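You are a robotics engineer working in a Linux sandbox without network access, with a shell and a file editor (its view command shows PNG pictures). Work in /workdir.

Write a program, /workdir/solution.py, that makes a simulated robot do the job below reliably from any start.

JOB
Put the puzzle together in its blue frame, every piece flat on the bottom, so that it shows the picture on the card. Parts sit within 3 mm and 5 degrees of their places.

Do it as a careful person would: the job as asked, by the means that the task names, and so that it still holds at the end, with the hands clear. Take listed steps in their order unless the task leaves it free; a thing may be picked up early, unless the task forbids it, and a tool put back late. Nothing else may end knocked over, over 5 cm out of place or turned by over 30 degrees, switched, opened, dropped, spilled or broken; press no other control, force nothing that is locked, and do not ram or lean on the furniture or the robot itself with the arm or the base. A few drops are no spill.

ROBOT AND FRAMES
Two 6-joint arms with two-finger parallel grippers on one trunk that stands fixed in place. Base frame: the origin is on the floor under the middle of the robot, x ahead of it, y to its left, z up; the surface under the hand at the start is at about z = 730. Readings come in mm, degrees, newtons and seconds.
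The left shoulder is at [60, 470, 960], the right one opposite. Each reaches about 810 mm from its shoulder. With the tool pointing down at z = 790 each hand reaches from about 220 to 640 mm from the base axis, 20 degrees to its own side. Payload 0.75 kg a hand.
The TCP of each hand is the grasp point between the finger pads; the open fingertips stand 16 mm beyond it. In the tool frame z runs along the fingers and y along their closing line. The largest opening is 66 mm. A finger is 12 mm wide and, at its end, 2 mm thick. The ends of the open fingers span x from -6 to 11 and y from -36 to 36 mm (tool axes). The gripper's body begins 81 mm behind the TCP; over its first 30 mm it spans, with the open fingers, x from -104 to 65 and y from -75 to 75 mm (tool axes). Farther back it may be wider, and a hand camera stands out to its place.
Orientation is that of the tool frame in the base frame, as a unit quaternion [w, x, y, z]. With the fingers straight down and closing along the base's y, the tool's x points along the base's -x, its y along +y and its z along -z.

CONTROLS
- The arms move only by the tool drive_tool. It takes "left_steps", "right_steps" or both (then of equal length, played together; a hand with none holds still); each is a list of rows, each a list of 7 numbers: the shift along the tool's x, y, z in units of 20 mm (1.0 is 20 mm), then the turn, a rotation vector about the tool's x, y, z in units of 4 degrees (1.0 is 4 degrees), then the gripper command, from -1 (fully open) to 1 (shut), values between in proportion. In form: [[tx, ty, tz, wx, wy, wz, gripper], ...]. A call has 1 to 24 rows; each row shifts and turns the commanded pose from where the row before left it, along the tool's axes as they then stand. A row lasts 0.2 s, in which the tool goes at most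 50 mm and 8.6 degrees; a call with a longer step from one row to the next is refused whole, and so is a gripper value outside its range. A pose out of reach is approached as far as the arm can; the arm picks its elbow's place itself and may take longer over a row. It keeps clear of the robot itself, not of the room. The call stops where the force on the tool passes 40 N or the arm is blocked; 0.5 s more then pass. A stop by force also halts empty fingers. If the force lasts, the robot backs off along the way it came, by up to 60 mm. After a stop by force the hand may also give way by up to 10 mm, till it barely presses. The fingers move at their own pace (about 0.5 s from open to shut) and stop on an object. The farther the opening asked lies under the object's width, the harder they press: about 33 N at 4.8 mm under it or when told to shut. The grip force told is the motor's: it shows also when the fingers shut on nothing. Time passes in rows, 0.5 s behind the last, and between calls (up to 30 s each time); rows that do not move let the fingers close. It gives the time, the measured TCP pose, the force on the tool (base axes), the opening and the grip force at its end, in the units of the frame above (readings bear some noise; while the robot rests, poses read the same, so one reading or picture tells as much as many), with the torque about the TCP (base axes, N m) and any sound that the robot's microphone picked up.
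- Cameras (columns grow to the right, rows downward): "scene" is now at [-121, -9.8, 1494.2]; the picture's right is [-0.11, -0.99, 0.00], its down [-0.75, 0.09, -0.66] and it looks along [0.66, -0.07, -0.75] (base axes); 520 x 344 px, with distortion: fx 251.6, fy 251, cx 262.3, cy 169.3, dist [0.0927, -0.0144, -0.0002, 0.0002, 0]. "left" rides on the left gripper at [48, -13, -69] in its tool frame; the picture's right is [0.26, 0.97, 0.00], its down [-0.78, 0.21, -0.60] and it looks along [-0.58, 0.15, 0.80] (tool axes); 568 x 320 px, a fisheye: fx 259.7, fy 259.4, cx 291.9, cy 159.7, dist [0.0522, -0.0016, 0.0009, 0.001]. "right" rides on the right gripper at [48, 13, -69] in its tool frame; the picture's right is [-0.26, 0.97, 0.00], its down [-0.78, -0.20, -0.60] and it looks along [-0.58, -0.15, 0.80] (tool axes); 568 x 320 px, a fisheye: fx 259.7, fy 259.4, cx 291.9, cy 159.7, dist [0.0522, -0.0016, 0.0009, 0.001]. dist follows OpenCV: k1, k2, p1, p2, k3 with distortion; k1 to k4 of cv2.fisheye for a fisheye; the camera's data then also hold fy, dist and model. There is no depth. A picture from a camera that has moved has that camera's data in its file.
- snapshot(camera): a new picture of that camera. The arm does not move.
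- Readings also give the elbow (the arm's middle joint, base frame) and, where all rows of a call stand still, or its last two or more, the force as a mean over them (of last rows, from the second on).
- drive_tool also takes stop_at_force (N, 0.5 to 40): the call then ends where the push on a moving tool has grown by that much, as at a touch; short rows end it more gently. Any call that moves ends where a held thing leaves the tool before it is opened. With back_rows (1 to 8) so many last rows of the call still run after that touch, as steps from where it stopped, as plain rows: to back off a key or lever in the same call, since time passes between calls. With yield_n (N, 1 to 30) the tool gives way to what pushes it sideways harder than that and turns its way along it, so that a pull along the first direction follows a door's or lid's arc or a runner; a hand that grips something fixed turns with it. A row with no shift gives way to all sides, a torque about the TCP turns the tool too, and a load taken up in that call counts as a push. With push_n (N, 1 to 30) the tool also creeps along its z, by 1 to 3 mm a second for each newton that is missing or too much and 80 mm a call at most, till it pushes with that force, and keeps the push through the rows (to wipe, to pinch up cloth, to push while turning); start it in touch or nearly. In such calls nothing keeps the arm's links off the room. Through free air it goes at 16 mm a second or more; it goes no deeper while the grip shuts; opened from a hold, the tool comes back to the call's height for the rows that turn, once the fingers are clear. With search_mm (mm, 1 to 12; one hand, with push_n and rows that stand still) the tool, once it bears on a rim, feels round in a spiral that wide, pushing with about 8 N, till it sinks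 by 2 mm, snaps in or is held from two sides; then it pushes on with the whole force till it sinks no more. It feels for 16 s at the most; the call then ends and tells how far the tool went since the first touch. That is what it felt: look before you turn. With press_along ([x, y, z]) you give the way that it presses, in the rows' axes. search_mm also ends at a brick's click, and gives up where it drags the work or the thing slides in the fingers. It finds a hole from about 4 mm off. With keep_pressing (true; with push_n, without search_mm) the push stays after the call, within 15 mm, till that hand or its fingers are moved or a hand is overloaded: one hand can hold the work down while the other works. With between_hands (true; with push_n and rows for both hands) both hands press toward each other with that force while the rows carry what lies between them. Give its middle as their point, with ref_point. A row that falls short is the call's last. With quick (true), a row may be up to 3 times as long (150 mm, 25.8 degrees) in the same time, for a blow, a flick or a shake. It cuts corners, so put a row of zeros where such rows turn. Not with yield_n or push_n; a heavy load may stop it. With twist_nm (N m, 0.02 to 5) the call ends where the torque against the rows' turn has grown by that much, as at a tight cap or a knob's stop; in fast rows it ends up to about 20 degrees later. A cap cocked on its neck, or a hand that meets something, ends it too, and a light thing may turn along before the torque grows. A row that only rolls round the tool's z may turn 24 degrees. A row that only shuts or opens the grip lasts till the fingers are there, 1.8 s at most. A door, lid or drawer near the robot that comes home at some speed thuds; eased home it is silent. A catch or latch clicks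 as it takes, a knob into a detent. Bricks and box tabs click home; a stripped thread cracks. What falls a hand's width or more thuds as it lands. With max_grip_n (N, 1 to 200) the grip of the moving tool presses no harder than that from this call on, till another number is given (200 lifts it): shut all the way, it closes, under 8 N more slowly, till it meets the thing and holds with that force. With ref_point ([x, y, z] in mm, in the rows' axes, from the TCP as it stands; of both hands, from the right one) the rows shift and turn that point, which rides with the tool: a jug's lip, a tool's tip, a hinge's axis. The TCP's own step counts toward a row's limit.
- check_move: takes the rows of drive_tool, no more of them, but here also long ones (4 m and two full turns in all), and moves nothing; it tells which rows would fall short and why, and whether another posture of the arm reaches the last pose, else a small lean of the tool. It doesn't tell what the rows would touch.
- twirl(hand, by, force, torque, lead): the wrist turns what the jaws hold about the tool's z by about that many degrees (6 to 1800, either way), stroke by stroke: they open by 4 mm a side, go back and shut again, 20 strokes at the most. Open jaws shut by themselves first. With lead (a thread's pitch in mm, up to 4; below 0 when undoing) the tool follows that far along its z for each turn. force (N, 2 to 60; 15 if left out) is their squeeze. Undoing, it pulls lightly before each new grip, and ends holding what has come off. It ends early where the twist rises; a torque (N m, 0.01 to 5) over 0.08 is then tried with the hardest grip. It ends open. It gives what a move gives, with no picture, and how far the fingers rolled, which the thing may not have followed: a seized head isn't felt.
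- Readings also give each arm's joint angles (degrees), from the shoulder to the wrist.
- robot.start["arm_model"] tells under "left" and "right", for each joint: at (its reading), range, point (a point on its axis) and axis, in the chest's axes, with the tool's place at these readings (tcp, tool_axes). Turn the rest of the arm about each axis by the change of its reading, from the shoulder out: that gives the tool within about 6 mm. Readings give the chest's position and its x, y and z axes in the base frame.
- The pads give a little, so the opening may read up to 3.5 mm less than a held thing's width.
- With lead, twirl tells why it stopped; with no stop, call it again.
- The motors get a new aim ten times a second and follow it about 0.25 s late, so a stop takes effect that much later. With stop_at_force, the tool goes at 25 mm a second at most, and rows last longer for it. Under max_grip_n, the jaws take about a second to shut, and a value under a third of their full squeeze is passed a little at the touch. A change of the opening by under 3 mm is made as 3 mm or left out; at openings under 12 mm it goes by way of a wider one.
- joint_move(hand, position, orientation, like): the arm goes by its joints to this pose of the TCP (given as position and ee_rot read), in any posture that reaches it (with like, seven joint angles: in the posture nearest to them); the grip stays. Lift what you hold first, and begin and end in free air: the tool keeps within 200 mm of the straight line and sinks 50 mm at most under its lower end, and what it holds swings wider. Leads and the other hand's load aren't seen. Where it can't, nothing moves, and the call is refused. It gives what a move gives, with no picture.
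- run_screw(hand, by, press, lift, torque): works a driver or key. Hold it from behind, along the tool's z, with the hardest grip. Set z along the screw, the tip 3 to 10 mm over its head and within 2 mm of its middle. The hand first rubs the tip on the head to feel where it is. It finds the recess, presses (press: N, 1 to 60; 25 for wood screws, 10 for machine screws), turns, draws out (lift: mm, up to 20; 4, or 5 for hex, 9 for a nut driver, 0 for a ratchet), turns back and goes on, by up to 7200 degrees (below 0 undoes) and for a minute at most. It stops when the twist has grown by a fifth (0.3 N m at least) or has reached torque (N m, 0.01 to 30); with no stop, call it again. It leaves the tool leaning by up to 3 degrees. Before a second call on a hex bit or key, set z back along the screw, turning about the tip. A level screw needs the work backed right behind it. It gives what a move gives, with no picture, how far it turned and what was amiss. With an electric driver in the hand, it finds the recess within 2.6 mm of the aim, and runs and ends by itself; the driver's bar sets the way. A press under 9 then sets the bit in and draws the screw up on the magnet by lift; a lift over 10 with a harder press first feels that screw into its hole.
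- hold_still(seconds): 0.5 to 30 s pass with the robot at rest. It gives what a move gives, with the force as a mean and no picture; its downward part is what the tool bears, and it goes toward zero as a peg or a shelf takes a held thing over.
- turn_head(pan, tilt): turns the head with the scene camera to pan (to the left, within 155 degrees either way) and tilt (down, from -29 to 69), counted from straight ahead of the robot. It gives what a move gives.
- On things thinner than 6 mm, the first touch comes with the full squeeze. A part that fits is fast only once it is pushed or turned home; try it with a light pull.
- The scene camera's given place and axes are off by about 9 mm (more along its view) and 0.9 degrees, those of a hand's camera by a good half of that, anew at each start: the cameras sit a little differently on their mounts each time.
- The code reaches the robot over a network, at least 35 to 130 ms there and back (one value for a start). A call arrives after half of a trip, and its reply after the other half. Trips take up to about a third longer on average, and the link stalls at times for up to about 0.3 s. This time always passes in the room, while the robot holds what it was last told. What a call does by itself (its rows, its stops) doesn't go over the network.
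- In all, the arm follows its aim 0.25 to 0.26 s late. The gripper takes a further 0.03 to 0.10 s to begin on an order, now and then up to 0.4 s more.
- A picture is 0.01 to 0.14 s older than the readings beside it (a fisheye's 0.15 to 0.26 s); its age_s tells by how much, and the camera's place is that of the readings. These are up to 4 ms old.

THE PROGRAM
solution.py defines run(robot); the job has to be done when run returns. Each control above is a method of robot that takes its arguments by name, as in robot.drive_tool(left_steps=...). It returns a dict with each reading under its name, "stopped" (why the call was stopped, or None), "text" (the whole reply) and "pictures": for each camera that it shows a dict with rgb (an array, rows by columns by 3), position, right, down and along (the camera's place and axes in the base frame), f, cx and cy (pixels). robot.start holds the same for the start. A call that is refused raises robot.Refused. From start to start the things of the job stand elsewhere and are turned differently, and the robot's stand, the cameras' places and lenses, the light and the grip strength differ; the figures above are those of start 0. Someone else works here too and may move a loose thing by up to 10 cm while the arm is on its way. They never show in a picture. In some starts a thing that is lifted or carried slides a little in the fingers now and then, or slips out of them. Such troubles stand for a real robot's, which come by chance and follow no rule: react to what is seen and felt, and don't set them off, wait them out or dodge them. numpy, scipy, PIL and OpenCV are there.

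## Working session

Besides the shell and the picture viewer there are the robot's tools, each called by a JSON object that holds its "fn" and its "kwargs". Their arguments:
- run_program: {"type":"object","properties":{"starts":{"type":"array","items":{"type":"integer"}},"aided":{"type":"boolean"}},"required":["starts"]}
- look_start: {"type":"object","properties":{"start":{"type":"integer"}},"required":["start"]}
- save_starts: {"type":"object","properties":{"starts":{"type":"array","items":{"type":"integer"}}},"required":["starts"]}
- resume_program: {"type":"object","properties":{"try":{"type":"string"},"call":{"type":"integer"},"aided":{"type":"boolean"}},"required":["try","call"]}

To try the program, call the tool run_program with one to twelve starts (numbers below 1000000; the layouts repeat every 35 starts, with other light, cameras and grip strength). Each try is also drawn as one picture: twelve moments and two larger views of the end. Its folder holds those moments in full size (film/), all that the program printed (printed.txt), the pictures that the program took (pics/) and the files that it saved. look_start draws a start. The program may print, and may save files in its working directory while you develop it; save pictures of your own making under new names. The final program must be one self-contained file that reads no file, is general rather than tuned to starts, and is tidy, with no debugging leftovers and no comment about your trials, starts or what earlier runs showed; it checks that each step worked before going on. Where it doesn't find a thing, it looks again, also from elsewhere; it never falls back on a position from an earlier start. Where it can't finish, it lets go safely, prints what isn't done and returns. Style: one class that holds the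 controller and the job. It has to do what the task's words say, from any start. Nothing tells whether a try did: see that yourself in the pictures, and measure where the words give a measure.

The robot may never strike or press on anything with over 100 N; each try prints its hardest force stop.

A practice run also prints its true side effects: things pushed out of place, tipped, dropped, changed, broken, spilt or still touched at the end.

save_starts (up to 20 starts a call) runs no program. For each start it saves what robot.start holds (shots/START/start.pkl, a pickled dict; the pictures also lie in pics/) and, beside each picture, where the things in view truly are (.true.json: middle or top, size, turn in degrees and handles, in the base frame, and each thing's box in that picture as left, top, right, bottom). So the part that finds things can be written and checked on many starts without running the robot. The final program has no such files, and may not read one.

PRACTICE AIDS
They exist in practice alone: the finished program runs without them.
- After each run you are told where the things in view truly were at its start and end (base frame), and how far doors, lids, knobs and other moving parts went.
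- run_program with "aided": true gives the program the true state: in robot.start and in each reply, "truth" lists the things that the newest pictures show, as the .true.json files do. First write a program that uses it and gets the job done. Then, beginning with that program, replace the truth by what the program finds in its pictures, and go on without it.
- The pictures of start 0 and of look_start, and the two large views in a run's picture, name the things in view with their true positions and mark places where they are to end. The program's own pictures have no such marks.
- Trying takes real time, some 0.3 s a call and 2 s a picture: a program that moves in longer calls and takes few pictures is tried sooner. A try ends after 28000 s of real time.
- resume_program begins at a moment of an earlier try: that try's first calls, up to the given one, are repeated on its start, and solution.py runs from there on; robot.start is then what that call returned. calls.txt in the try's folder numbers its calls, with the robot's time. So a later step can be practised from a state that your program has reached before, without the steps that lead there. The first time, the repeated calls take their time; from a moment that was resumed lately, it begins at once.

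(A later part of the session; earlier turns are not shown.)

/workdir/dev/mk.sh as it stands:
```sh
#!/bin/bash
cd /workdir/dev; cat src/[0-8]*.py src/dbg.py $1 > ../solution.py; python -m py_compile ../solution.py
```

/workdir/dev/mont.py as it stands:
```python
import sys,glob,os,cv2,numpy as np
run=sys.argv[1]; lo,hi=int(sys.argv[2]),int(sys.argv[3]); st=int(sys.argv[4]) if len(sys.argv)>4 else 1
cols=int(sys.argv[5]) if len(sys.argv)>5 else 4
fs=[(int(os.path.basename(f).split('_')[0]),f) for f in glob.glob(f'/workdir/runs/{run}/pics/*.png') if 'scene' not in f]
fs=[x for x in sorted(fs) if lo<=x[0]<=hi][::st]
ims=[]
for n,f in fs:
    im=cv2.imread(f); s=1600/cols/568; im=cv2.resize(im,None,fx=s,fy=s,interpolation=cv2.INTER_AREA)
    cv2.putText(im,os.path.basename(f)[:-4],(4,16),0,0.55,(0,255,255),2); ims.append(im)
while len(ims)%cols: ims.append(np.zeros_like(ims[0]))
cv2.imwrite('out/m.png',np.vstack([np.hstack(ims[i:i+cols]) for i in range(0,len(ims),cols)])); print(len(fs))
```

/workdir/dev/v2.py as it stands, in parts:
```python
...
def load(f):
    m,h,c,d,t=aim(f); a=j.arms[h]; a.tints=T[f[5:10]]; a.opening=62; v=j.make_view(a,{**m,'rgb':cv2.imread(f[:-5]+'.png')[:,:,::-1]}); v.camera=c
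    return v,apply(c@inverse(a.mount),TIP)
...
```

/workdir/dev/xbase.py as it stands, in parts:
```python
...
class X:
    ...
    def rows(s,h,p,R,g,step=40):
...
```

```bash
cd /workdir/dev; cat > m2.py <<'EOF'
import sys,glob,os,cv2,numpy as np
run=sys.argv[1]; idx=eval(sys.argv[2]); cols=int(sys.argv[3]) if len(sys.argv)>3 else 4
fs=sorted((int(os.path.basename(f).split('_')[0]),f) for f in glob.glob(f'/workdir/runs/{run}/pics/*.png'))[2:]
ims=[]
for i in idx:
    n,f=fs[i]
    im=cv2.resize(cv2.imread(f),(1600//cols,int(1600/cols/568*320)),interpolation=cv2.INTER_AREA)
    cv2.putText(im,f"{i} "+os.path.basename(f)[:-4],(4,16),0,0.55,(0,255,255),2); ims.append(im)
while len(ims)%cols: ims.append(np.zeros_like(ims[0]))
cv2.imwrite('out/m.png',np.vstack([np.hstack(ims[i:i+cols]) for i in range(0,len(ims),cols)]))
EOF
python m2.py 034_start105012 "[229,231,235,236,237,238,239,241,243,246,247,248,249,250,251,252,253,254,255,256]"; cat src/50_hands.py
```

```text
    # ---- Picking up ----

    def sight_piece(self, arm, piece, search):
        """Fit a loose piece in a new view, searching round its last place if asked. The fit, or None."""
        view, known = self.look(arm), self.loose[piece]
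        centre = self.centre_of(piece)
        fit = self.fit_piece(view, piece, known.pose, coarse=False)
        if search or fit.support < 0.55:
            known.quality = 0
            found = self.note_pieces(view, centre[:2], (140, 140)).get(piece, fit)
            fit = max(fit, found, key=lambda each: each.support)
        if fit.support < 0.5:
            self.loose.pop(piece, None)
            return None
        self.loose[piece] = SimpleNamespace(pose=fit.pose, quality=1.0 + 0.3 * fit.support, doubt=0.0)
        return fit

    def pick(self, arm, piece, grip):
        """Take a piece by a planned grip and lift it. False, with an empty hand, if that failed."""
        expected = self.loose[piece].pose
        self.set_opening(arm, min(grip.width + 13, FULL_OPENING))
        if not self.travel(arm, raised(expected @ grip.tool, 50)):
            return self.give_up(arm, piece, grip)
        found = self.sight_piece(arm, piece, search=True)
        if not found:
            self.note("NOT THERE")
            return False
        change = change_of(inverse(expected) @ found.pose, self.models[piece].centre)
        if (np.linalg.norm(change[:3]) > 25 or np.linalg.norm(change[3:]) > 12 or self.is_nearly_in(piece)
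                or self.reachable(arm.hand, found.pose @ grip.tool, 1.5) is None):
            self.note("ELSEWHERE", change)
            return False
        if not self.straddle(arm, piece, grip):
            return self.give_up(arm, piece, grip)
        self.set_opening(arm, grip.width - 7)
        arm.held = SimpleNamespace(piece=piece, width=grip.width,
                                   pose=grip.swing @ inverse(self.tool(arm)) @ self.loose[piece].pose)
        self.note("shut", arm.opening, grip.width)
        if abs(arm.opening - grip.width + 1) < 3.2:
            self.rise(arm, 35)
            if self.sight_held(arm, self.look(arm)):
                del self.loose[piece]
                return True
        return self.give_up(arm, piece, grip)

    def straddle(self, arm, piece, grip):
        """Bring the open fingers down beside a piece by sight, asking a little less the longer it
        takes. False if they don't get there."""
        height = 15.0
        for attempt in range(10):
            goal = self.loose[piece].pose @ pose((0, 0, height)) @ grip.tool
            if not (self.step(arm, goal, pace=8) and self.sight_piece(arm, piece, search=False)):
                self.note("VANISHED")
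                return False
            miss = change_of(inverse(self.loose[piece].pose) @ self.tool(arm) @ inverse(grip.tool),
                             apply(grip.tool, TIP))
            along, across, above = abs(miss[:2] @ grip.facing), abs(miss[1::-1] @ grip.facing), miss[2]
            self.note("pick", height, miss)
            extra = max(attempt - 2, 0) / 5
            if (height == 0 and along < 1.5 + extra and across < 2 + extra
                    and -1 - extra < above < (grip.slack if extra else 1)):
                return True
            height = 0.0 if along < 3 and across < 3.5 and above < height + 4.5 else 15.0
        return False

    def give_up(self, arm, piece, grip):
        """Let go, get clear, and remember that this grip didn't work."""
        self.note("GIVE UP", piece)
        self.failures.append((piece, arm.hand, id(grip)))
        arm.held = None
        self.set_opening(arm, FULL_OPENING)
        self.rise(arm, 45)
        return False

    def rise(self, arm, height):
        tool = self.tool(arm)
        return self.step(arm, raised(tool, min(height, max(830 - tool[2, 3], 0))), pace=15, learn=0)

    def sight_held(self, arm, view):
        """Update how the piece lies in the fingers and mask it in the view. False if it is gone."""
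        held, model = arm.held, self.models[arm.held.piece]
        if arm.opening < held.width - 4.5:
            self.note("GONE", arm.opening)
            return False
        start = self.tool(arm) @ held.pose
        fit = self.fit(view, model.edges, start, (1, 1, 1, 2, 2, 1), (4, 2, 2))
        if fit.support < 0.65:
            fit = max(fit, self.fit_piece(view, held.piece, start), key=lambda each: each.support)
        self.note("held", change_of(inverse(start) @ fit.pose, model.centre), fit.support)
        if fit.support < 0.4:
            return False
        held.pose = inverse(self.tool(arm)) @ fit.pose
        prism = apply(fit.pose, np.r_[model.outline, model.outline - (0, 0, THICKNESS)])
        pixels = project(view, prism).reshape(2, -1, 2)
        for part in np.linspace(0, 1, 7):
            self.hide(view, pixels[0] + part * (pixels[1] - pixels[0]))
        return True

    # ---- Putting in ----

    def sight_puzzle(self, view, tracking):
        """Update the poses of the frame and the pieces in it from a view. False if it isn't seen.

        Where the rim shows clearly and the pieces don't agree with it, the rim alone counts.
        """
        freedom, reaches = ((0.8, 0.8, 0.6, 0.2, 0.2, 0.4), (6, 4, 2, 2)) if tracking else (
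            (4, 4, 3, 0.8, 0.8, 1), (14, 9, 5, 3, 2))
        edges = self.landmarks(view, self.puzzle)
        fit = self.fit(view, edges, self.puzzle, freedom, reaches, play=(0.4, 0.4, 0.5))
        if tracking and fit.support < 0.4:
            return self.sight_puzzle(view, False)
        if not tracking:
            rim = self.fit(view, edges[edges["part"] == RIM], self.puzzle, freedom, reaches)
            gap = abs(apply(inverse(rim.pose) @ fit.pose, self.rim_edges["point"])[:, 2] - RIM_Z).max()
            if rim.support > 0.8 and rim.doubt[2] < 0.7 and (gap > 3 or fit.support < 0.35):
                self.note("RIMONLY", gap, fit.support, rim.support)
                self.puzzle = rim.pose
                return True
        self.note("frame", change_of(inverse(self.puzzle) @ fit.pose @ fit.slides[RIM], np.zeros(3)), fit.support, fit.count)
        if fit.support < 0.35:
            return False
        self.puzzle = fit.pose @ fit.slides[RIM]
        for piece, place in self.placed.items():
            self.placed[piece] = inverse(fit.slides[RIM]) @ fit.slides[piece] @ place
        return True

    def seat(self, piece):
        """The pose in the frame that leaves a piece most room between its neighbours."""
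        sides, centre = piece_sides(piece), self.models[piece].centre
        slopes, shifts = list(0.12 * np.eye(3)), [0.0] * 3
        for index, (normal, distance, joint) in enumerate(sides):
            if joint and joint[2] in self.placed:
                head = joint[0] + joint[1] * KNOB_REACH * normal
                spots = [(head, normal), (head, normal[::-1]), (head, normal[::-1])]
                spots += [(normal * distance + sides[other][0] * sides[other][1], normal)
                          for other in (index - 1, index - 3)]
                for point, direction in spots:
                    point, direction = np.r_[point, 0], np.r_[direction, 0]
                    slopes.append([*direction[:2], np.radians(np.cross(point - centre, direction)[2])])
                    shifts.append((apply(self.placed[joint[2]], point) - point) @ direction)
        x, y, yaw = np.linalg.lstsq(np.array(slopes), np.array(shifts), rcond=None)[0]
        return nudge((x, y, 0, 0, 0, yaw), centre)

    def held_place(self, arm):
        return inverse(self.puzzle) @ self.tool(arm) @ arm.held.pose

    def held_heights(self, arm):
        """The heights of the held piece's underside over the frame's floor."""
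        return apply(self.held_place(arm), self.models[arm.held.piece].outline)[:, 2]

    def sunk(self, piece, place):
        """How far a piece at a pose in the frame has sunk between its neighbours, at the least."""
        edges = self.seated_edges(piece)
        return THICKNESS - apply(place, edges["point"][edges["seam"]])[:, 2].max(initial=0)

    def watch(self, arm, moved_freely):
        """Follow the held piece and the frame after a move.

        Raises LookupError if the arm was stopped, the piece or the frame is no longer seen, or the
        piece is being levered round in the fingers.
        """
        view = self.look(arm)
        if not (self.sight_held(arm, view) and self.sight_puzzle(view, tracking=True) and moved_freely):
            raise LookupError
        if np.linalg.norm(change_of(arm.held.pose @ inverse(arm.held.arrival), TIP)[3:]) > 14:
            self.note("PIVOTED")
            raise LookupError

    def steer(self, arm, goal, pace=6.0, learn=0.0):
        """Step the held piece to a pose in the frame and look. How far its underside is off sideways."""
        self.watch(arm, self.step(arm, self.puzzle @ goal @ inverse(arm.held.pose), pace, learn))
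        model = self.models[arm.held.piece]
        underside = model.outline - (0, 0, THICKNESS)
        self.note("  at", change_of(self.held_place(arm), model.centre - (0, 0, THICKNESS)), "goal", change_of(goal, model.centre)[[0, 1, 2, 5]])
        return abs(apply(self.held_place(arm), underside) - apply(goal, underside))[:, :2].max()

    def interlock(self, arm):
        """Set the held piece on its neighbours and wiggle it till it sinks in. False if it won't."""
        piece = arm.held.piece
        underside = self.models[piece].centre - (0, 0, THICKNESS)
        for press in (3.0, 3.0, 4.0, 2.5):
            for attempt in range(4):
                miss = self.steer(arm, raised(self.seat(piece), THICKNESS + 2.5), learn=0.5)
                if miss < 1.2 + 0.2 * attempt and self.held_heights(arm).max() < THICKNESS + 5.5:
                    break
            self.steer(arm, raised(self.seat(piece), THICKNESS - 1), pace=1.0)
            for radius in (1.2, 2.0, 2.8, 3.6, 2.0, 3.2):
                depth = self.sunk(piece, self.held_place(arm))
                if depth > 2.2:
                    return True
                if np.ptp(self.held_heights(arm)) > 4:
                    self.steer(arm, raised(self.seat(piece), THICKNESS - depth - 2), pace=1.5)
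                point = apply(self.tool(arm) @ arm.held.pose, underside)
                miss = (apply(self.puzzle @ self.seat(piece), underside) - point)[:2]
                self.watch(arm, self.rub(arm, point, press, spiral(miss, 1.2 if depth > 1.2 else radius)))
                self.note("SWEEP", radius, miss, self.sunk(piece, self.held_place(arm)), np.ptp(self.held_heights(arm)))
            if self.sunk(piece, self.held_place(arm)) > 1.8:
                return True
            self.steer(arm, raised(self.held_place(arm), 6.0), pace=2.0)
        return False

    def lowest_height(self, arm):
        """How far over the floor the held piece has to stay for the fingers to clear the others."""
        half = arm.held.width / 2
        spans = np.outer((-1, 1), (half + 2, half + 5, half + 8)).ravel()
        ends = apply(inverse(arm.held.pose), np.r_[grid((-2, 3, 8), spans, [16]), grid((-7, 12), spans, [8])])
        return max(0.0, (self.top_at(ends) - ends[:, 2]).max())

    def lower(self, arm):
        """Take the held piece past the rim and as far down as the fingers allow. False if it hangs
        on the top of a neighbour."""
        rim = THICKNESS + RIM_Z
        inward = -sum((normal for normal, _, joint in piece_sides(arm.held.piece) if not joint), np.zeros(2))
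        for margin in (0.8, 1.2, 1.8, 2.4) if inward.any() else ():
            lowest = self.lowest_height(arm)
            self.steer(arm, pose((*margin * inward, rim + 2.5)), learn=0.25)
            self.steer(arm, pose((*margin * inward, max(lowest - 2, rim - 5))), pace=2.0)
            heights = self.held_heights(arm)
            self.note("RIM", heights.min(), heights.max(), lowest)
            if heights.max() > THICKNESS - 1:
                return False
            if heights.max() < max(rim - 0.8, lowest + 0.6):
                break
        for _ in range(3):
            lowest = self.lowest_height(arm)
            miss = self.steer(arm, pose((0, 0, lowest - 0.3)), pace=3.0, learn=0.25)
            heights = self.held_heights(arm)
            self.note("LOWER", miss, heights.min(), heights.max(), lowest)
            if heights.max() > THICKNESS - 1 or (heights.min() < lowest + 1.0 and miss < 1.0):
                break
        return heights.max() < THICKNESS - 1

    def hover(self, arm):
        """Carry the held piece over its place and sight the frame, seeking it anew if it has moved."""
        for _ in range(3):
            goal = self.frame @ inverse(arm.held.pose)
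            if self.strain(arm.hand, goal, margin=1.0) == np.inf or not self.travel(arm, raised(goal, 42)):
                return False
            view, self.puzzle = self.look(arm), self.frame
            if not self.sight_held(arm, view):
                return False
            if self.sight_puzzle(view, tracking=False):
                return True
            if not self.relocate(arm):
                return False
        return False

    def insert(self, arm):
        """Bring the held piece into its place. False if it isn't in.

        A piece that is hooked into others is never drawn out again, for it would lift them too.
        """
        piece = arm.held.piece
        if not self.hover(arm):
            return False
        arm.held.arrival = arm.held.pose
        alone = not any(joint and joint[2] in self.placed for _, _, joint in piece_sides(piece))
        try:
            for _ in range(2):
                self.steer(arm, raised(self.seat(piece), THICKNESS + 9), pace=8, learn=0.7)
                if not (alone or self.interlock(arm)):
                    return False
                if self.lower(arm):
                    return True
                self.steer(arm, raised(self.held_place(arm), 12.0))
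        except LookupError:
            return self.held_heights(arm).max() < THICKNESS - 2.5
        return False

    def release(self, arm):
        """Open the fingers a little, rise, and note where the piece now lies."""
        held, arm.held = arm.held, None
        self.loose[held.piece] = SimpleNamespace(pose=self.tool(arm) @ held.pose, quality=0.0, doubt=9.0)
        self.set_opening(arm, min(held.width + 9, FULL_OPENING))
        self.rise(arm, 35)

    def put_down(self, arm, rest):
        """Set the held piece down at a resting pose. False if it was lost on the way."""
        if not self.travel(arm, raised(rest, 35) @ inverse(arm.held.pose)):
            return False
        if not self.sight_held(arm, self.look(arm)):
            return False
        for height in (5.0, 0.0):
            self.step(arm, raised(rest, height) @ inverse(arm.held.pose), learn=0.5 * (height > 0))
        return True

    def put_down_here(self, arm):
        """Lower the held piece, if it is still there, onto whatever lies under it."""
        if self.sight_held(arm, self.look(arm)):
            tool = self.tool(arm)
            face = apply(inverse(self.frame) @ tool @ arm.held.pose, self.models[arm.held.piece].outline)
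            self.step(arm, raised(tool, (self.top_at(face) + THICKNESS - face[:, 2]).max()), learn=0)

    def top_at(self, points):
        """The height of the table, board, frame or placed piece under points in the puzzle's axes."""
        outside = (np.abs(points[..., :2]) - RIM_OUTER).max(-1)
        off_board = (np.abs(points[..., :2]) - BOARD_OUTER).max(-1) > 3
        tops = np.select([off_board, outside > 0, outside > -RIM_WIDTH],
                         [TABLE_Z, BOARD_Z, RIM_Z], -THICKNESS)
        for piece in self.placed:
            tops[(outside <= -RIM_WIDTH) & (painted(self.models[piece].mask, points) > 0)] = 0
        return tops
```

View /workdir/dev/out/m.png

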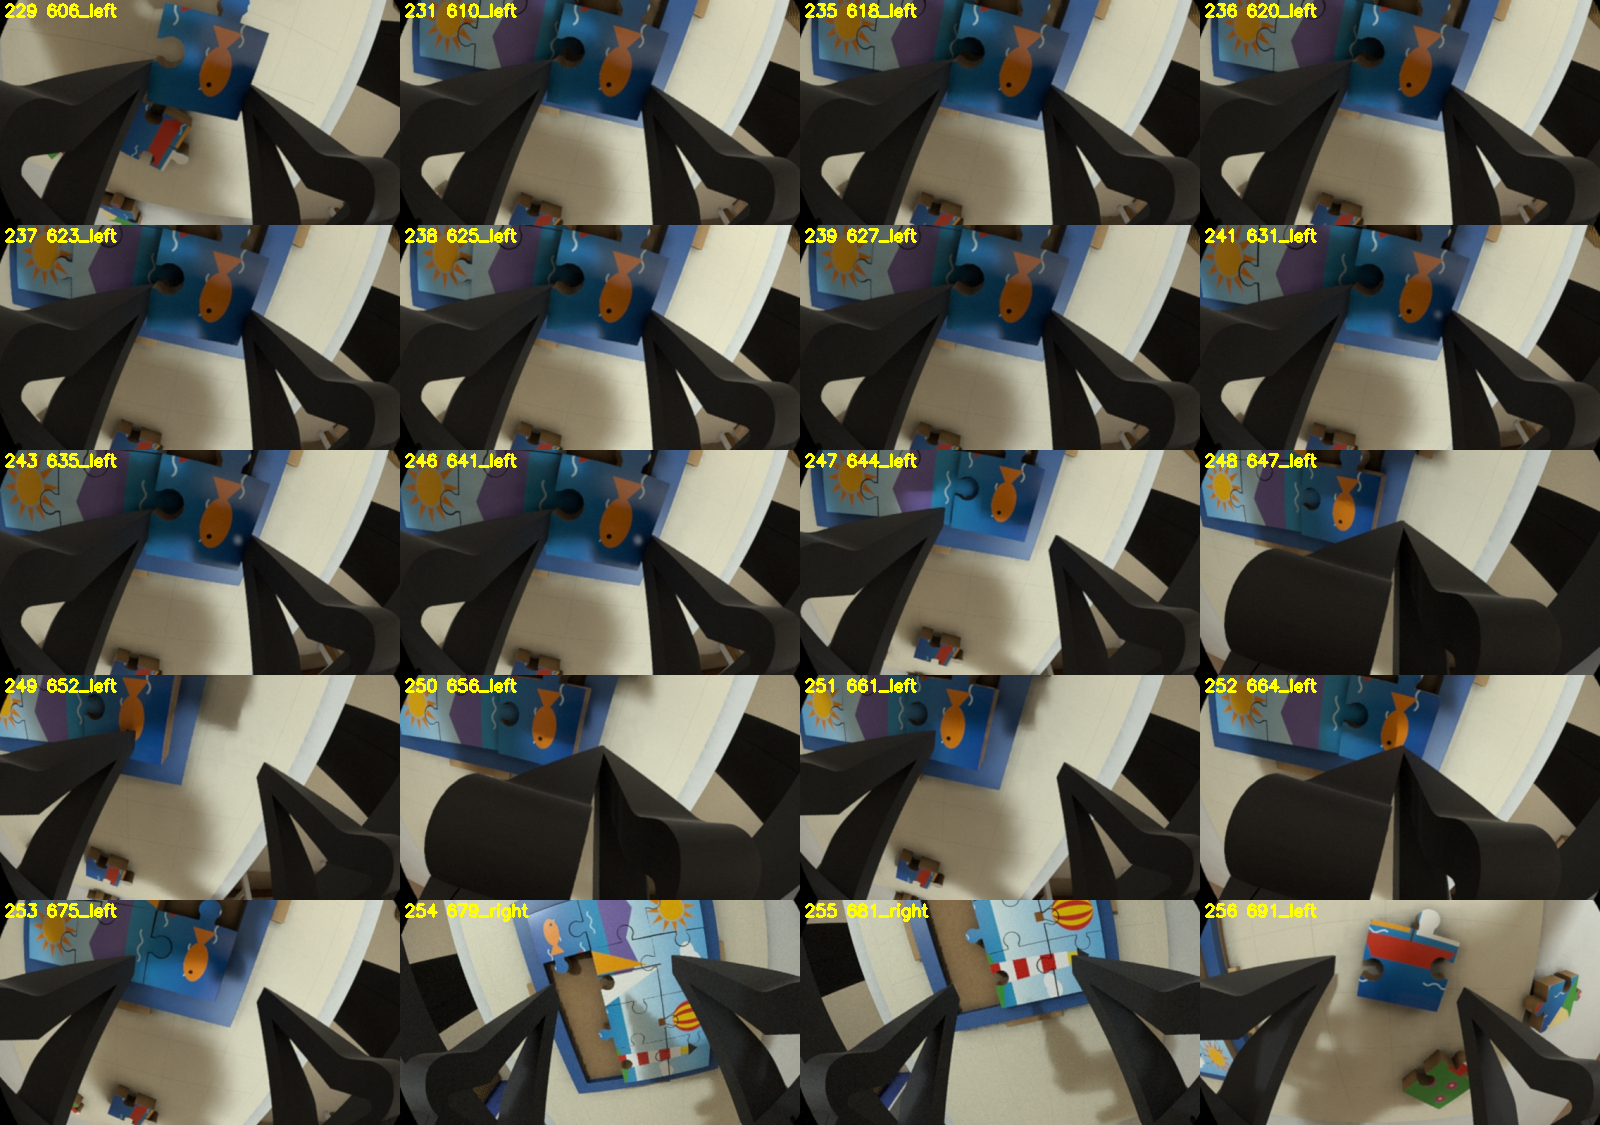

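```bash
cd /workdir/dev; cat > m3.py <<'EOF'
import sys,pickle,cv2,numpy as np,os
ev=pickle.load(open('ev.pkl','rb')); rows=[]
for d,es in ev.items():
    if not any(d.endswith(k) for k in sys.argv[2:]): continue
    for e in es:
        r=[]
        for f in e:
            im=cv2.resize(cv2.imread(f),(340,192),interpolation=cv2.INTER_AREA); cv2.putText(im,d.split('start')[-1]+' '+os.path.basename(f)[:-4],(4,16),0,.5,(0,255,255),2); r.append(im)
        rows.append(np.hstack(r))
cv2.imwrite('out/'+sys.argv[1],np.vstack(rows))
EOF
python m3.py m.png 104031 105012; cat src/60_job.py | sed -n 1,175p; ./mk.sh e0.py; cat e0.py
```

```text
    # ---- Checking ----

    def book(self, view, piece, guess):
        """Fit a piece at its seat, or else near a guess, and book it as placed if it lies flat
        between its neighbours, otherwise as loose. Its pose in the frame, or None if it isn't seen."""
        self.placed.pop(piece, None)
        self.loose.pop(piece, None)
        model, seat = self.models[piece], self.seat(piece)
        fit = self.fit_seated(view, piece, seat)
        if fit.support < 0.75:
            fit = max(fit, self.fit_piece(view, piece, guess), key=lambda each: each.support)
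        if fit.support < 0.5:
            self.note("SEAT unseen", piece, fit.support)
            return None
        place = inverse(self.puzzle) @ fit.pose
        self.note("SEAT", piece, change_of(place, model.centre), fit.support, apply(place, model.outline)[:, 2].max())
        if self.is_flat(piece, place) and self.distance(piece, inverse(seat) @ place) < 3.5:
            self.placed[piece] = nudge(change_of(place, model.centre) * (1, 1, 0, 0, 0, 1), model.centre)
        else:
            self.loose[piece] = SimpleNamespace(pose=fit.pose, quality=1.0 + 0.3 * fit.support, doubt=0.0)
        return place

    def is_flat(self, piece, place):
        return apply(place, self.models[piece].outline)[:, 2].max() < 1.7

    def is_hooked(self, piece, place):
        """Whether a piece at a pose in the frame is near enough to its seat to be pressed home."""
        return self.distance(piece, inverse(self.seat(piece)) @ place) < 6 and self.sunk(piece, place) > 2

    def is_nearly_in(self, piece):
        """Whether pressing a loose piece home is still worth a try."""
        return (self.checks.count(piece) < 2
                and self.is_hooked(piece, inverse(self.frame) @ self.loose[piece].pose))

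    def is_covered(self, piece):
        """Whether a loose piece lies on a placed one."""
        centre = apply(self.frame, self.models[piece].centre)
        return any(np.linalg.norm((self.centre_of(other) - centre)[:2]) < 43 for other in self.loose)

    def distance(self, piece, place):
        """How far a pose is from the piece's place, in mm; a turn counts in the tolerances' ratio."""
        x, y, _, _, _, yaw = change_of(place, self.models[piece].centre)
        return max(np.hypot(x, y), abs(yaw) * 3 / 5)

    def stroke_off_rim(self, piece, place):
        """Where the fingertips start and end to push a piece off the rim, or None if it isn't on it."""
        model, strokes = self.models[piece], {}
        underside = apply(place, model.outline - (0, 0, THICKNESS))
        for normal, distance, joint in piece_sides(piece):
            normal = np.r_[normal, 0]
            outermost = underside[(underside @ normal).argmax()]
            overhang = outermost @ normal - distance
            if not joint and overhang > 1 and outermost[2] > RIM_Z - 1.5:
                edge = model.centre + (distance - model.centre @ normal) * normal + (0, 0, 2.5)
                strokes[overhang] = edge + (overhang + 11) * normal, edge
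        return strokes[max(strokes)] if strokes else None

    def press(self, piece, place):
        """With shut fingers, push a piece off the rim, or else press it down and to its place.
        The arm used, or None."""
        spot = self.models[piece].centre + np.r_[np.clip(place[2, :2] * 150, -9, 9), 0]
        top, stroke = apply(place, spot), self.stroke_off_rim(piece, place)
        first, last = stroke or (top + (0, 0, 5), np.r_[top[:2], -1])
        self.note("STROKE", stroke)
        arm, touch = self.plan_touch(piece, self.frame, last)
        if not arm:
            return None
        self.set_opening(arm, 0.0)
        self.puzzle, ready = self.frame, pose(first - last) @ touch
        if (self.travel(arm, self.frame @ raised(ready, 32 - first[2]))
                and self.sight_puzzle(self.look(arm), tracking=False)
                and self.step(arm, self.puzzle @ ready)
                and self.step(arm, self.puzzle @ touch, pace=2.0, learn=0) and not stroke):
            self.slide_tip(arm, self.puzzle[:2, :2] @ (spot - top)[:2], shake=not self.is_flat(piece, place))
        self.rise(arm, 40)
        self.set_opening(arm, FULL_OPENING)
        return arm

    def slide_tip(self, arm, shift, shake):
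        """Bear down with the fingertips and move them by a level shift, after a shake if asked."""
        tip = apply(self.tool(arm), TIP)
        goal = tip[:2] + shift
        for _ in range(1 + shake):
            self.rub(arm, tip, 5.0, spiral((0, 0), 2.0) if shake else np.zeros((2, 2)))
            tip = apply(self.tool(arm), TIP)
        for extra in (1.5, 2.5, 3.5, 4.5):
            miss = goal - tip[:2]
            self.note("SHOVE", shift, miss, tip[2])
            if np.linalg.norm(miss) < 0.7:
                break
            self.rub(arm, tip, 3.5, np.outer(np.linspace(0.25, 1, 4), miss + extra * unit(miss)))
            tip = apply(self.tool(arm), TIP)

    def settle(self, arm, piece, guess, tolerance):
        """Check a piece in the frame from where the arm is, and press it home if it stands proud
        or lies off its place. True if it was right at the first look."""
        for attempt in range(4):
            view = self.look(arm)
            place = self.book(view, piece, guess) if self.sight_puzzle(view, tracking=False) else None
            if place is None:
                self.recover(piece, apply(guess, self.models[piece].centre))
                return False
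            if piece in self.placed and self.distance(piece, place) < tolerance:
                return attempt == 0
            if attempt == 3 or not self.is_hooked(piece, place):
                return False
            self.note("PRESS", piece)
            guess, arm = self.puzzle @ place, self.press(piece, place)
            if not arm:
                return False

    def check(self, piece, guess, tolerance):
        """Go and settle a piece that should be at its seat. True if it was right."""
        self.checks.append(piece)
        view = self.view_spot(apply(self.frame, self.models[piece].centre), 130, self.checks.count(piece) - 1,
                              leans=(5, 15, 25))
        self.puzzle = self.frame
        return bool(view) and self.settle(view.arm, piece, guess, tolerance)

    def recover(self, piece, spot):
        """Look for a piece that went astray near a spot."""
        self.note("RECOVER", piece, spot)
        self.placed.pop(piece, None)
        self.loose.pop(piece, None)
        for variant in range(4):
            view = self.view_spot(np.r_[spot[:2], FACE_HEIGHT], 230 - 50 * (variant % 2), variant)
            if view and (piece in self.note_pieces(view, spot[:2], (150, 150))
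                         or self.note_fallen(view, piece, spot[:2])):
                return

    def inspect(self, pieces, tolerance):
        """Look at these placed pieces from close above, and correct those that need it.
        True if all were right."""
        due = list(pieces)
        for variant, aside in itertools.product(range(2), (-50, 50)):
            group = [piece for piece in due if self.models[piece].centre[0] * aside > 0]
            view = group and self.view_spot(apply(self.frame, (aside, 0, 0)), 160, variant, (15, 25))
            self.puzzle = self.frame
            if not view or not self.sight_puzzle(view, tracking=False):
                continue
            for piece in group:
                fit = self.fit_seated(view, piece, self.placed[piece])
                place = inverse(self.puzzle) @ fit.pose
                self.note("CHECKED", piece, change_of(place, self.models[piece].centre), fit.support, fit.doubt, change_of(self.placed[piece], self.models[piece].centre)[[0, 1, 5]])
                if (fit.support > 0.6 and self.is_flat(piece, place)
                        and self.distance(piece, self.placed[piece]) < tolerance):
                    due.remove(piece)
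        self.note("DOUBTED", due)
        return all([self.check(piece, self.frame @ self.placed[piece], tolerance) for piece in due])

    # ---- The job ----

    def move_piece(self, piece, arm, grip, rest):
        """Take a piece into the frame or to a resting pose, and see what became of it.
        False if the pieces in the frame may have been disturbed."""
        origin = self.centre_of(piece)
        clear = not self.is_in_frame(origin)
        self.note("== piece", piece, arm.hand, grip.facing, np.degrees(np.arccos(-grip.tool[2, 2])).round(), rest is not None, origin)
        if not self.pick(arm, piece, grip):
            if piece not in self.loose:
                self.recover(piece, origin)
            return clear
        self.checks.clear()
        if rest is None and self.insert(arm):
            self.release(arm)
            clear &= self.settle(arm, piece, self.loose[piece].pose, tolerance=4.0)
            if piece not in self.placed:
                self.failures.append((piece, arm.hand, id(grip)))
            return clear
        if rest is None:
            self.note("INSERT FAILED")
            self.failures.append((piece, arm.hand, id(grip)))
            self.rise(arm, 30)
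            clear, rest = False, self.refuge(arm) if self.sight_held(arm, self.look(arm)) else None
def run(robot): spied(robot, PuzzleJob, 'run')
```

View /workdir/dev/out/m.png

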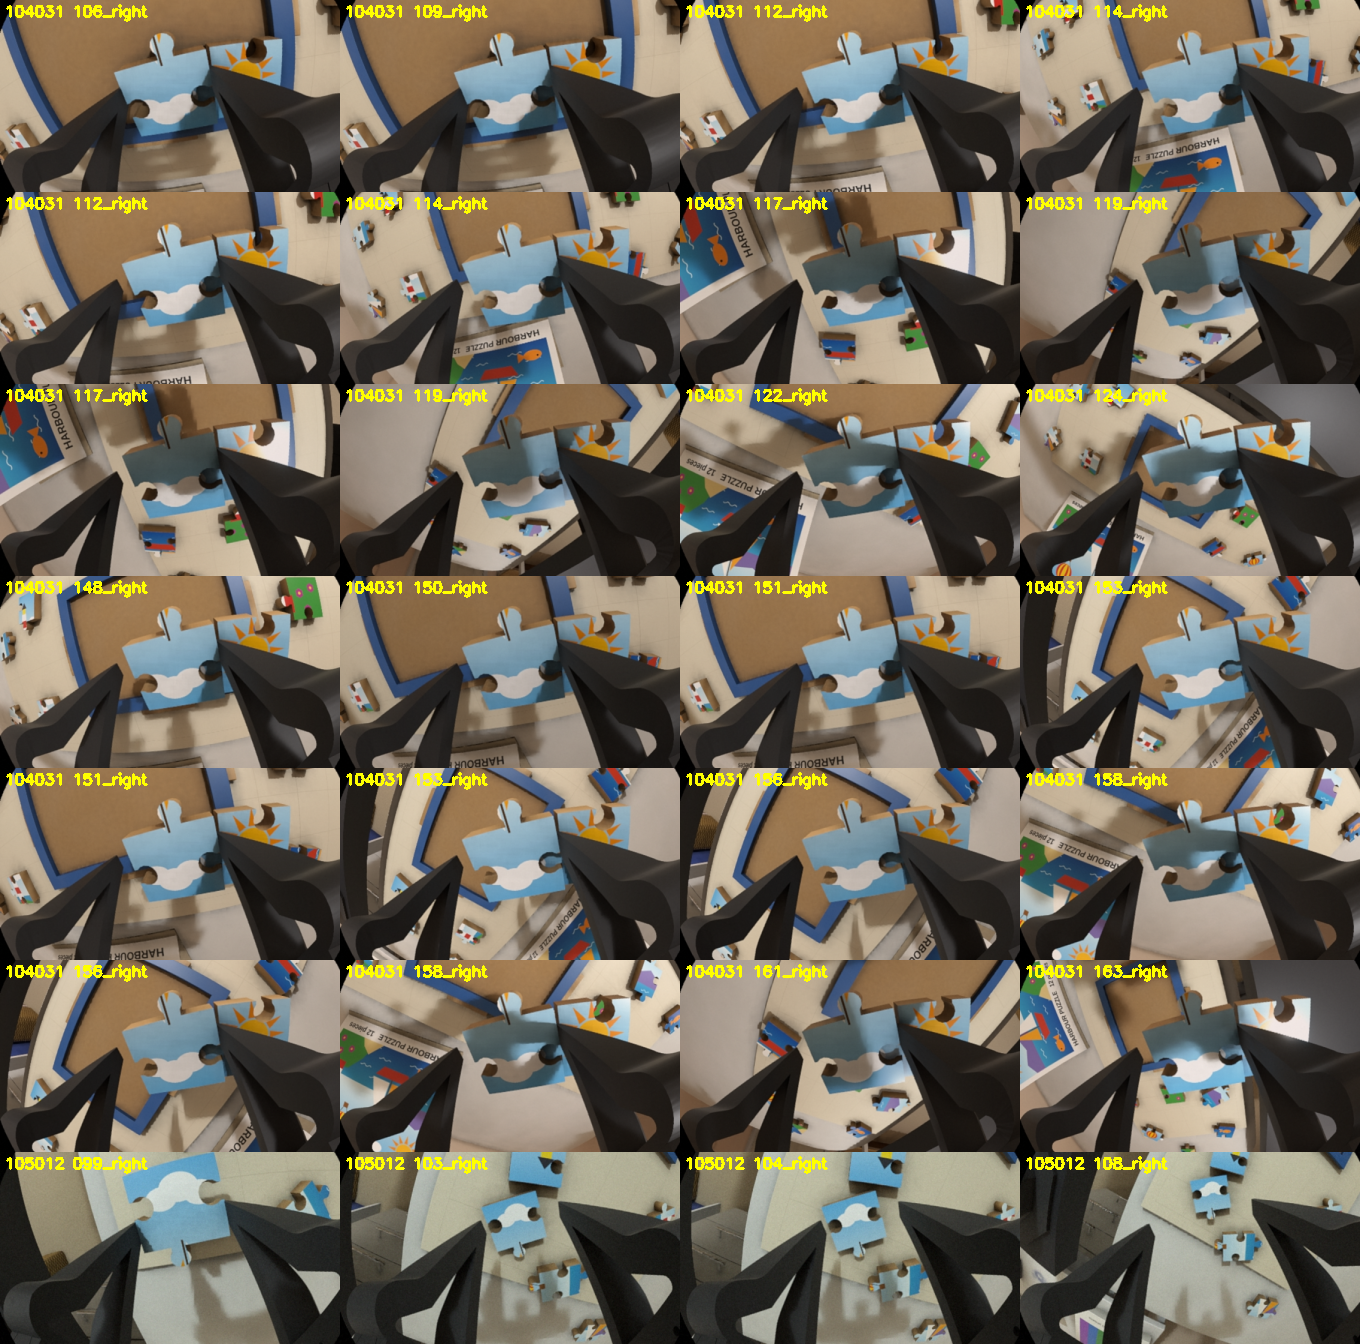

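```bash
cd /workdir/dev; sed -n 175,271p src/60_job.py; python mont.py 034_start104031 84 215 2 5; cat src/10_motion.py | sed -n 1,400p | grep -n "def " 
```

```text
            clear, rest = False, self.refuge(arm) if self.sight_held(arm, self.look(arm)) else None
        rested = rest is not None and self.put_down(arm, rest)
        if not rested:
            self.put_down_here(arm)
        spot = self.tool(arm)[:3, 3]
        self.release(arm)
        if not (rested and self.sight_piece(arm, piece, search=False)):
            self.recover(piece, spot)
        return clear

    def slide_piece(self, piece, shift):
        """Slide a loose piece by a level shift, bearing on its middle with shut fingers, and see
        where it got to; or, if another is in the way, lay that one elsewhere.
        False if the pieces in the frame may have been disturbed."""
        self.slides.append(piece)
        if others := self.in_the_way(piece, shift):
            plan = self.plan(others[0], away=True)
            return not plan or self.move_piece(others[0], *plan)
        origin = self.centre_of(piece)
        arm, touch = self.plan_touch(piece, self.loose[piece].pose, self.models[piece].centre)
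        self.note("== slide", piece, arm and arm.hand, origin, shift, arm and np.degrees(np.arccos(-touch[2, 2])).round())
        if not arm:
            return True
        if (self.travel(arm, raised(self.loose[piece].pose @ touch, 50))
                and self.sight_piece(arm, piece, search=True)
                and np.linalg.norm(self.centre_of(piece) - origin) < 15):
            start = self.loose[piece].pose @ touch
            self.set_opening(arm, 0.0)
            self.step(arm, raised(start, 10))
            for part in np.linspace(0, 1, 12):
                if not self.step(arm, pose(part * shift) @ raised(start, -6), learn=0):
                    break
                self.note("  slid", apply(self.tool(arm), TIP) - apply(start, TIP))
            self.rise(arm, 45)
            self.set_opening(arm, FULL_OPENING)
        self.recover(piece, origin + shift / 2)
        return True

    def refuge(self, arm):
        """The easiest resting pose for the held piece, or None."""
        centre = self.models[arm.held.piece].centre
        rests = [pose(spot, turn("z", yaw)) @ pose(-centre)
                 for spot in self.resting_places(arm.held.piece)[::3] for yaw in range(0, 360, 45)]
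        tools = [rest @ inverse(arm.held.pose) for rest in rests]
        costs = [self.strain(arm.hand, tool) + self.effort(arm, tool) / 100 for tool in tools]
        for index in np.argsort(costs)[:5]:
            if costs[index] < np.inf and self.allowed(arm, tools[index]):
                return rests[index]
        return None

    def assemble(self):
        """Put in all the pieces. Inspect them after any trouble, and at the end till all are right."""
        sought, inspections, suspects = [], 0, set()
        for _ in range(MOST_MOVES):
            left = [piece for piece in ORDER if piece not in self.placed]
            exposed = [piece for piece in self.placed if piece in suspects and not self.is_covered(piece)]
            hooked = [piece for piece in self.loose if self.is_nearly_in(piece)]
            if not left:
                inspections += 1
                if inspections > 4 or self.inspect(ORDER, tolerance=2.0):
                    return
            elif left[0] not in self.loose and sought.count(left[0]) < 2:
                sought.append(left[0])
                self.survey(left[:1])
            elif exposed:
                suspects -= set(exposed)
                self.inspect(exposed, tolerance=4.0)
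            elif hooked:
                self.check(hooked[0], self.loose[hooked[0]].pose, tolerance=4.0)
            elif not (move := self.next_move()):
                return
            elif not move():
                suspects = set(self.placed)

    def run(self):
        """Find the frame, the card and the pieces, do the puzzle, and take the hands away."""
        if not self.find_fingertips():
            print("Not done, no piece is in place: the cameras could not make out the fingertips.")
            return
        views = self.calibrate()
        if not views:
            print("Not done, no piece is in place: the blue frame was not found.")
            return
        for view in views:
            self.note_pieces(view, self.frame[:2, 3], (300, 500))
        self.survey(PIECES)
        self.note("frame", self.frame[:3, 3], "card", self.card is not None, {i: round(float(k.quality), 2) for i, k in self.loose.items()})
        self.assemble()
        for arm in self.arms.values():
            if not arm.parked:
                self.park(arm)
        left = [piece for piece in PIECES
                if piece not in self.placed or self.distance(piece, self.placed[piece]) > 3]
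        print(f"Not done: pieces {left} are not in their places." if left else "The puzzle is complete.")

    def note(self, *values):
        print(self.robot.t, *[round(float(v), 2) if isinstance(v, (float, np.floating)) else v for v in values])
28
6:    def __init__(self, robot):
35:    def take_readings(self, reply):
41:    def tool(self, arm):
45:    def drive(self, arm, aims, rest=1):
64:    def rows_between(poses, command):
68:    def set_opening(self, arm, opening):
72:    def step(self, arm, goal, pace=12.0, learn=0.5):
88:    def rub(self, arm, point, press, track):
100:    def clearance(self, tool):
109:    def reachable(self, hand, tool, margin):
115:    def leg(self, hand, start, end):
135:    def route(self, hand, start, goal):
137:        def above(tool, height):
140:        def drawn_in(tool):
154:    def travel(self, arm, goal):
160:    def make_way(self, arm):
165:    def follow(self, arm, path):
177:    def park(self, arm):
183:    def viewpoints(self, arm, target, distance, leans):
```

View /workdir/dev/out/m.png

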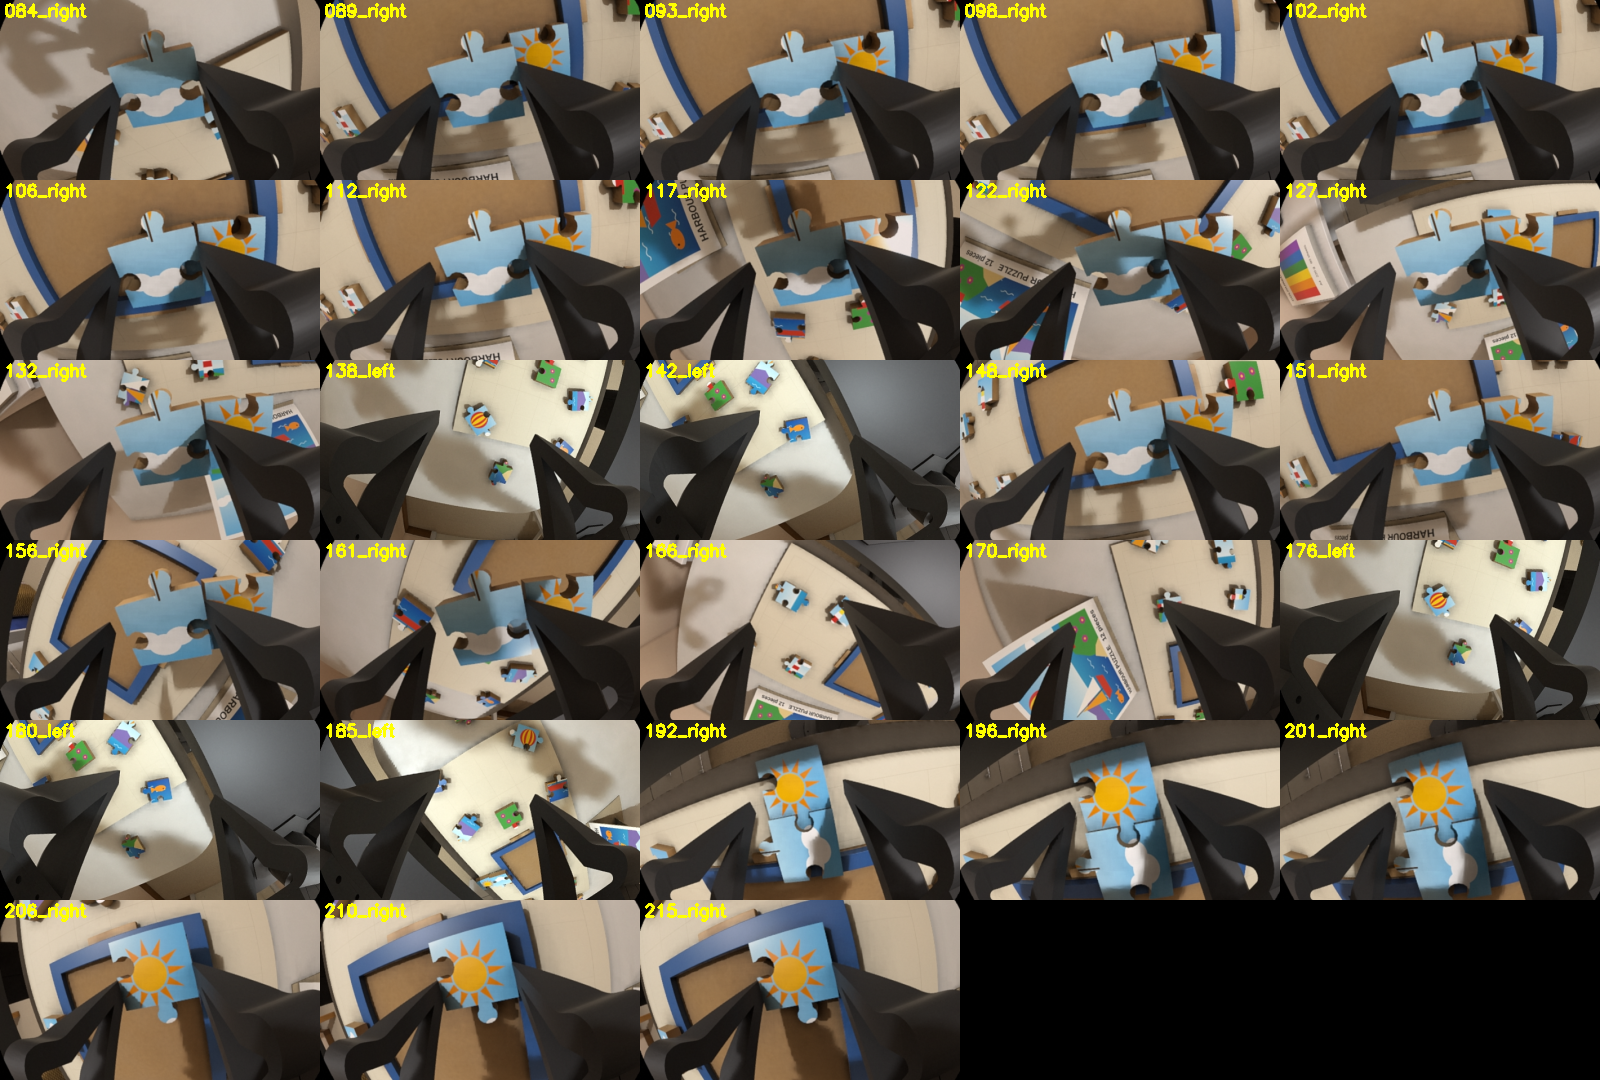

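{"fn": "run_program", "kwargs": {"starts": [104031,105012]}}

```text
start 104031: the program ran to its end; ended at 650 s after 553 calls; force stops 0; side effects: none; picture: runs/035_start104031/film.png
truly, at the start (base frame, mm): puzzle piece middle [279.0, 179.0, 747.0], turned -20.0 degrees; puzzle piece middle [278.0, 47.0, 747.0], turned 110.0 degrees; puzzle piece middle [387.0, -369.0, 747.0], turned 7.0 degrees; puzzle piece middle [516.0, 23.0, 747.0], turned -14.0 degrees; puzzle piece middle [471.0, -541.0, 747.0], turned 144.0 degrees; puzzle piece middle [349.0, -580.0, 742.0], turned -14.0 degrees; puzzle piece middle [414.0, 278.0, 738.0], turned -97.0 degrees; puzzle piece middle [309.0, -486.0, 747.0], turned -180.0 degrees; puzzle piece middle [495.0, 157.0, 747.0], turned -44.0 degrees; puzzle piece middle [380.0, 13.0, 747.0], turned 179.0 degrees; puzzle piece middle [460.0, -390.0, 747.0], turned 88.0 degrees; puzzle piece middle [282.0, -371.0, 747.0], turned 79.0 degrees; puzzle frame middle [380.0, -175.0, 745.0], turned -90.0 degrees; cream project board middle [380.0, -175.0, 737.0], turned -90.0 degrees
truly, at the end (base frame, mm): puzzle piece middle [329.0, -105.0, 752.0], turned -90.0 degrees; puzzle piece middle [380.0, -99.0, 752.0], turned -90.0 degrees; puzzle piece middle [430.0, -105.0, 752.0], turned -90.0 degrees; puzzle piece middle [336.0, -149.0, 752.0], turned -90.0 degrees; puzzle piece middle [380.0, -149.0, 752.0], turned -90.0 degrees; puzzle piece middle [424.0, -149.0, 752.0], turned -90.0 degrees; puzzle piece middle [329.0, -200.0, 752.0], turned -90.0 degrees; puzzle piece middle [380.0, -200.0, 752.0], turned -90.0 degrees; puzzle piece middle [431.0, -200.0, 752.0], turned -90.0 degrees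; puzzle piece middle [336.0, -249.0, 752.0], turned -89.0 degrees; puzzle piece middle [380.0, -243.0, 752.0], turned -91.0 degrees; puzzle piece middle [424.0, -250.0, 752.0], turned -90.0 degrees; harbour picture card middle [674.0, -289.0, 841.0], turned -84.0 degrees
placed 12 cpu 43 sim 649.5 calls 553

start 105012: the program ran to its end; ended at 768 s after 671 calls; force stops 0; side effects: none; picture: runs/035_start105012/film.png
truly, at the start (base frame, mm): puzzle piece middle [331.0, 212.0, 747.0], turned -24.0 degrees; puzzle piece middle [574.0, 5.0, 747.0], turned 18.0 degrees; puzzle piece middle [437.0, -269.0, 747.0], turned 7.0 degrees; puzzle piece middle [463.0, 113.0, 747.0], turned 20.0 degrees; puzzle piece middle [325.0, -392.0, 747.0], turned 1.0 degrees; puzzle piece middle [439.0, 325.0, 743.0], turned 102.0 degrees; puzzle piece middle [436.0, -419.0, 747.0], turned 124.0 degrees; puzzle piece middle [622.0, 268.0, 744.0], turned 1.0 degrees; puzzle piece middle [513.0, 221.0, 747.0], turned 47.0 degrees; puzzle piece middle [552.0, -277.0, 747.0], turned -45.0 degrees; puzzle piece middle [345.0, -300.0, 747.0], turned -163.0 degrees; puzzle frame middle [430.0, -75.0, 745.0], turned -90.0 degrees; cream project board middle [430.0, -75.0, 737.0], turned -90.0 degrees
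truly, at the end (base frame, mm): puzzle piece middle [380.0, -3.0, 752.0], turned -90.0 degrees; puzzle piece middle [431.0, 3.0, 752.0], turned -90.0 degrees; puzzle piece middle [482.0, -4.0, 752.0], turned -90.0 degrees; puzzle piece middle [387.0, -47.0, 752.0], turned -90.0 degrees; puzzle piece middle [431.0, -47.0, 752.0], turned -90.0 degrees; puzzle piece middle [475.0, -47.0, 752.0], turned -90.0 degrees; puzzle piece middle [380.0, -98.0, 752.0], turned -91.0 degrees; puzzle piece middle [431.0, -98.0, 752.0], turned -90.0 degrees; puzzle piece middle [481.0, -98.0, 752.0], turned -90.0 degrees; puzzle piece middle [386.0, -147.0, 752.0], turned -91.0 degrees; puzzle piece middle [430.0, -141.0, 752.0], turned -90.0 degrees; puzzle piece middle [474.0, -148.0, 752.0], turned -91.0 degrees; box of coloured card middle [295.0, -880.0, 769.0], turned 180.0 degrees
placed 12 cpu 54 sim 767.8 calls 671
```

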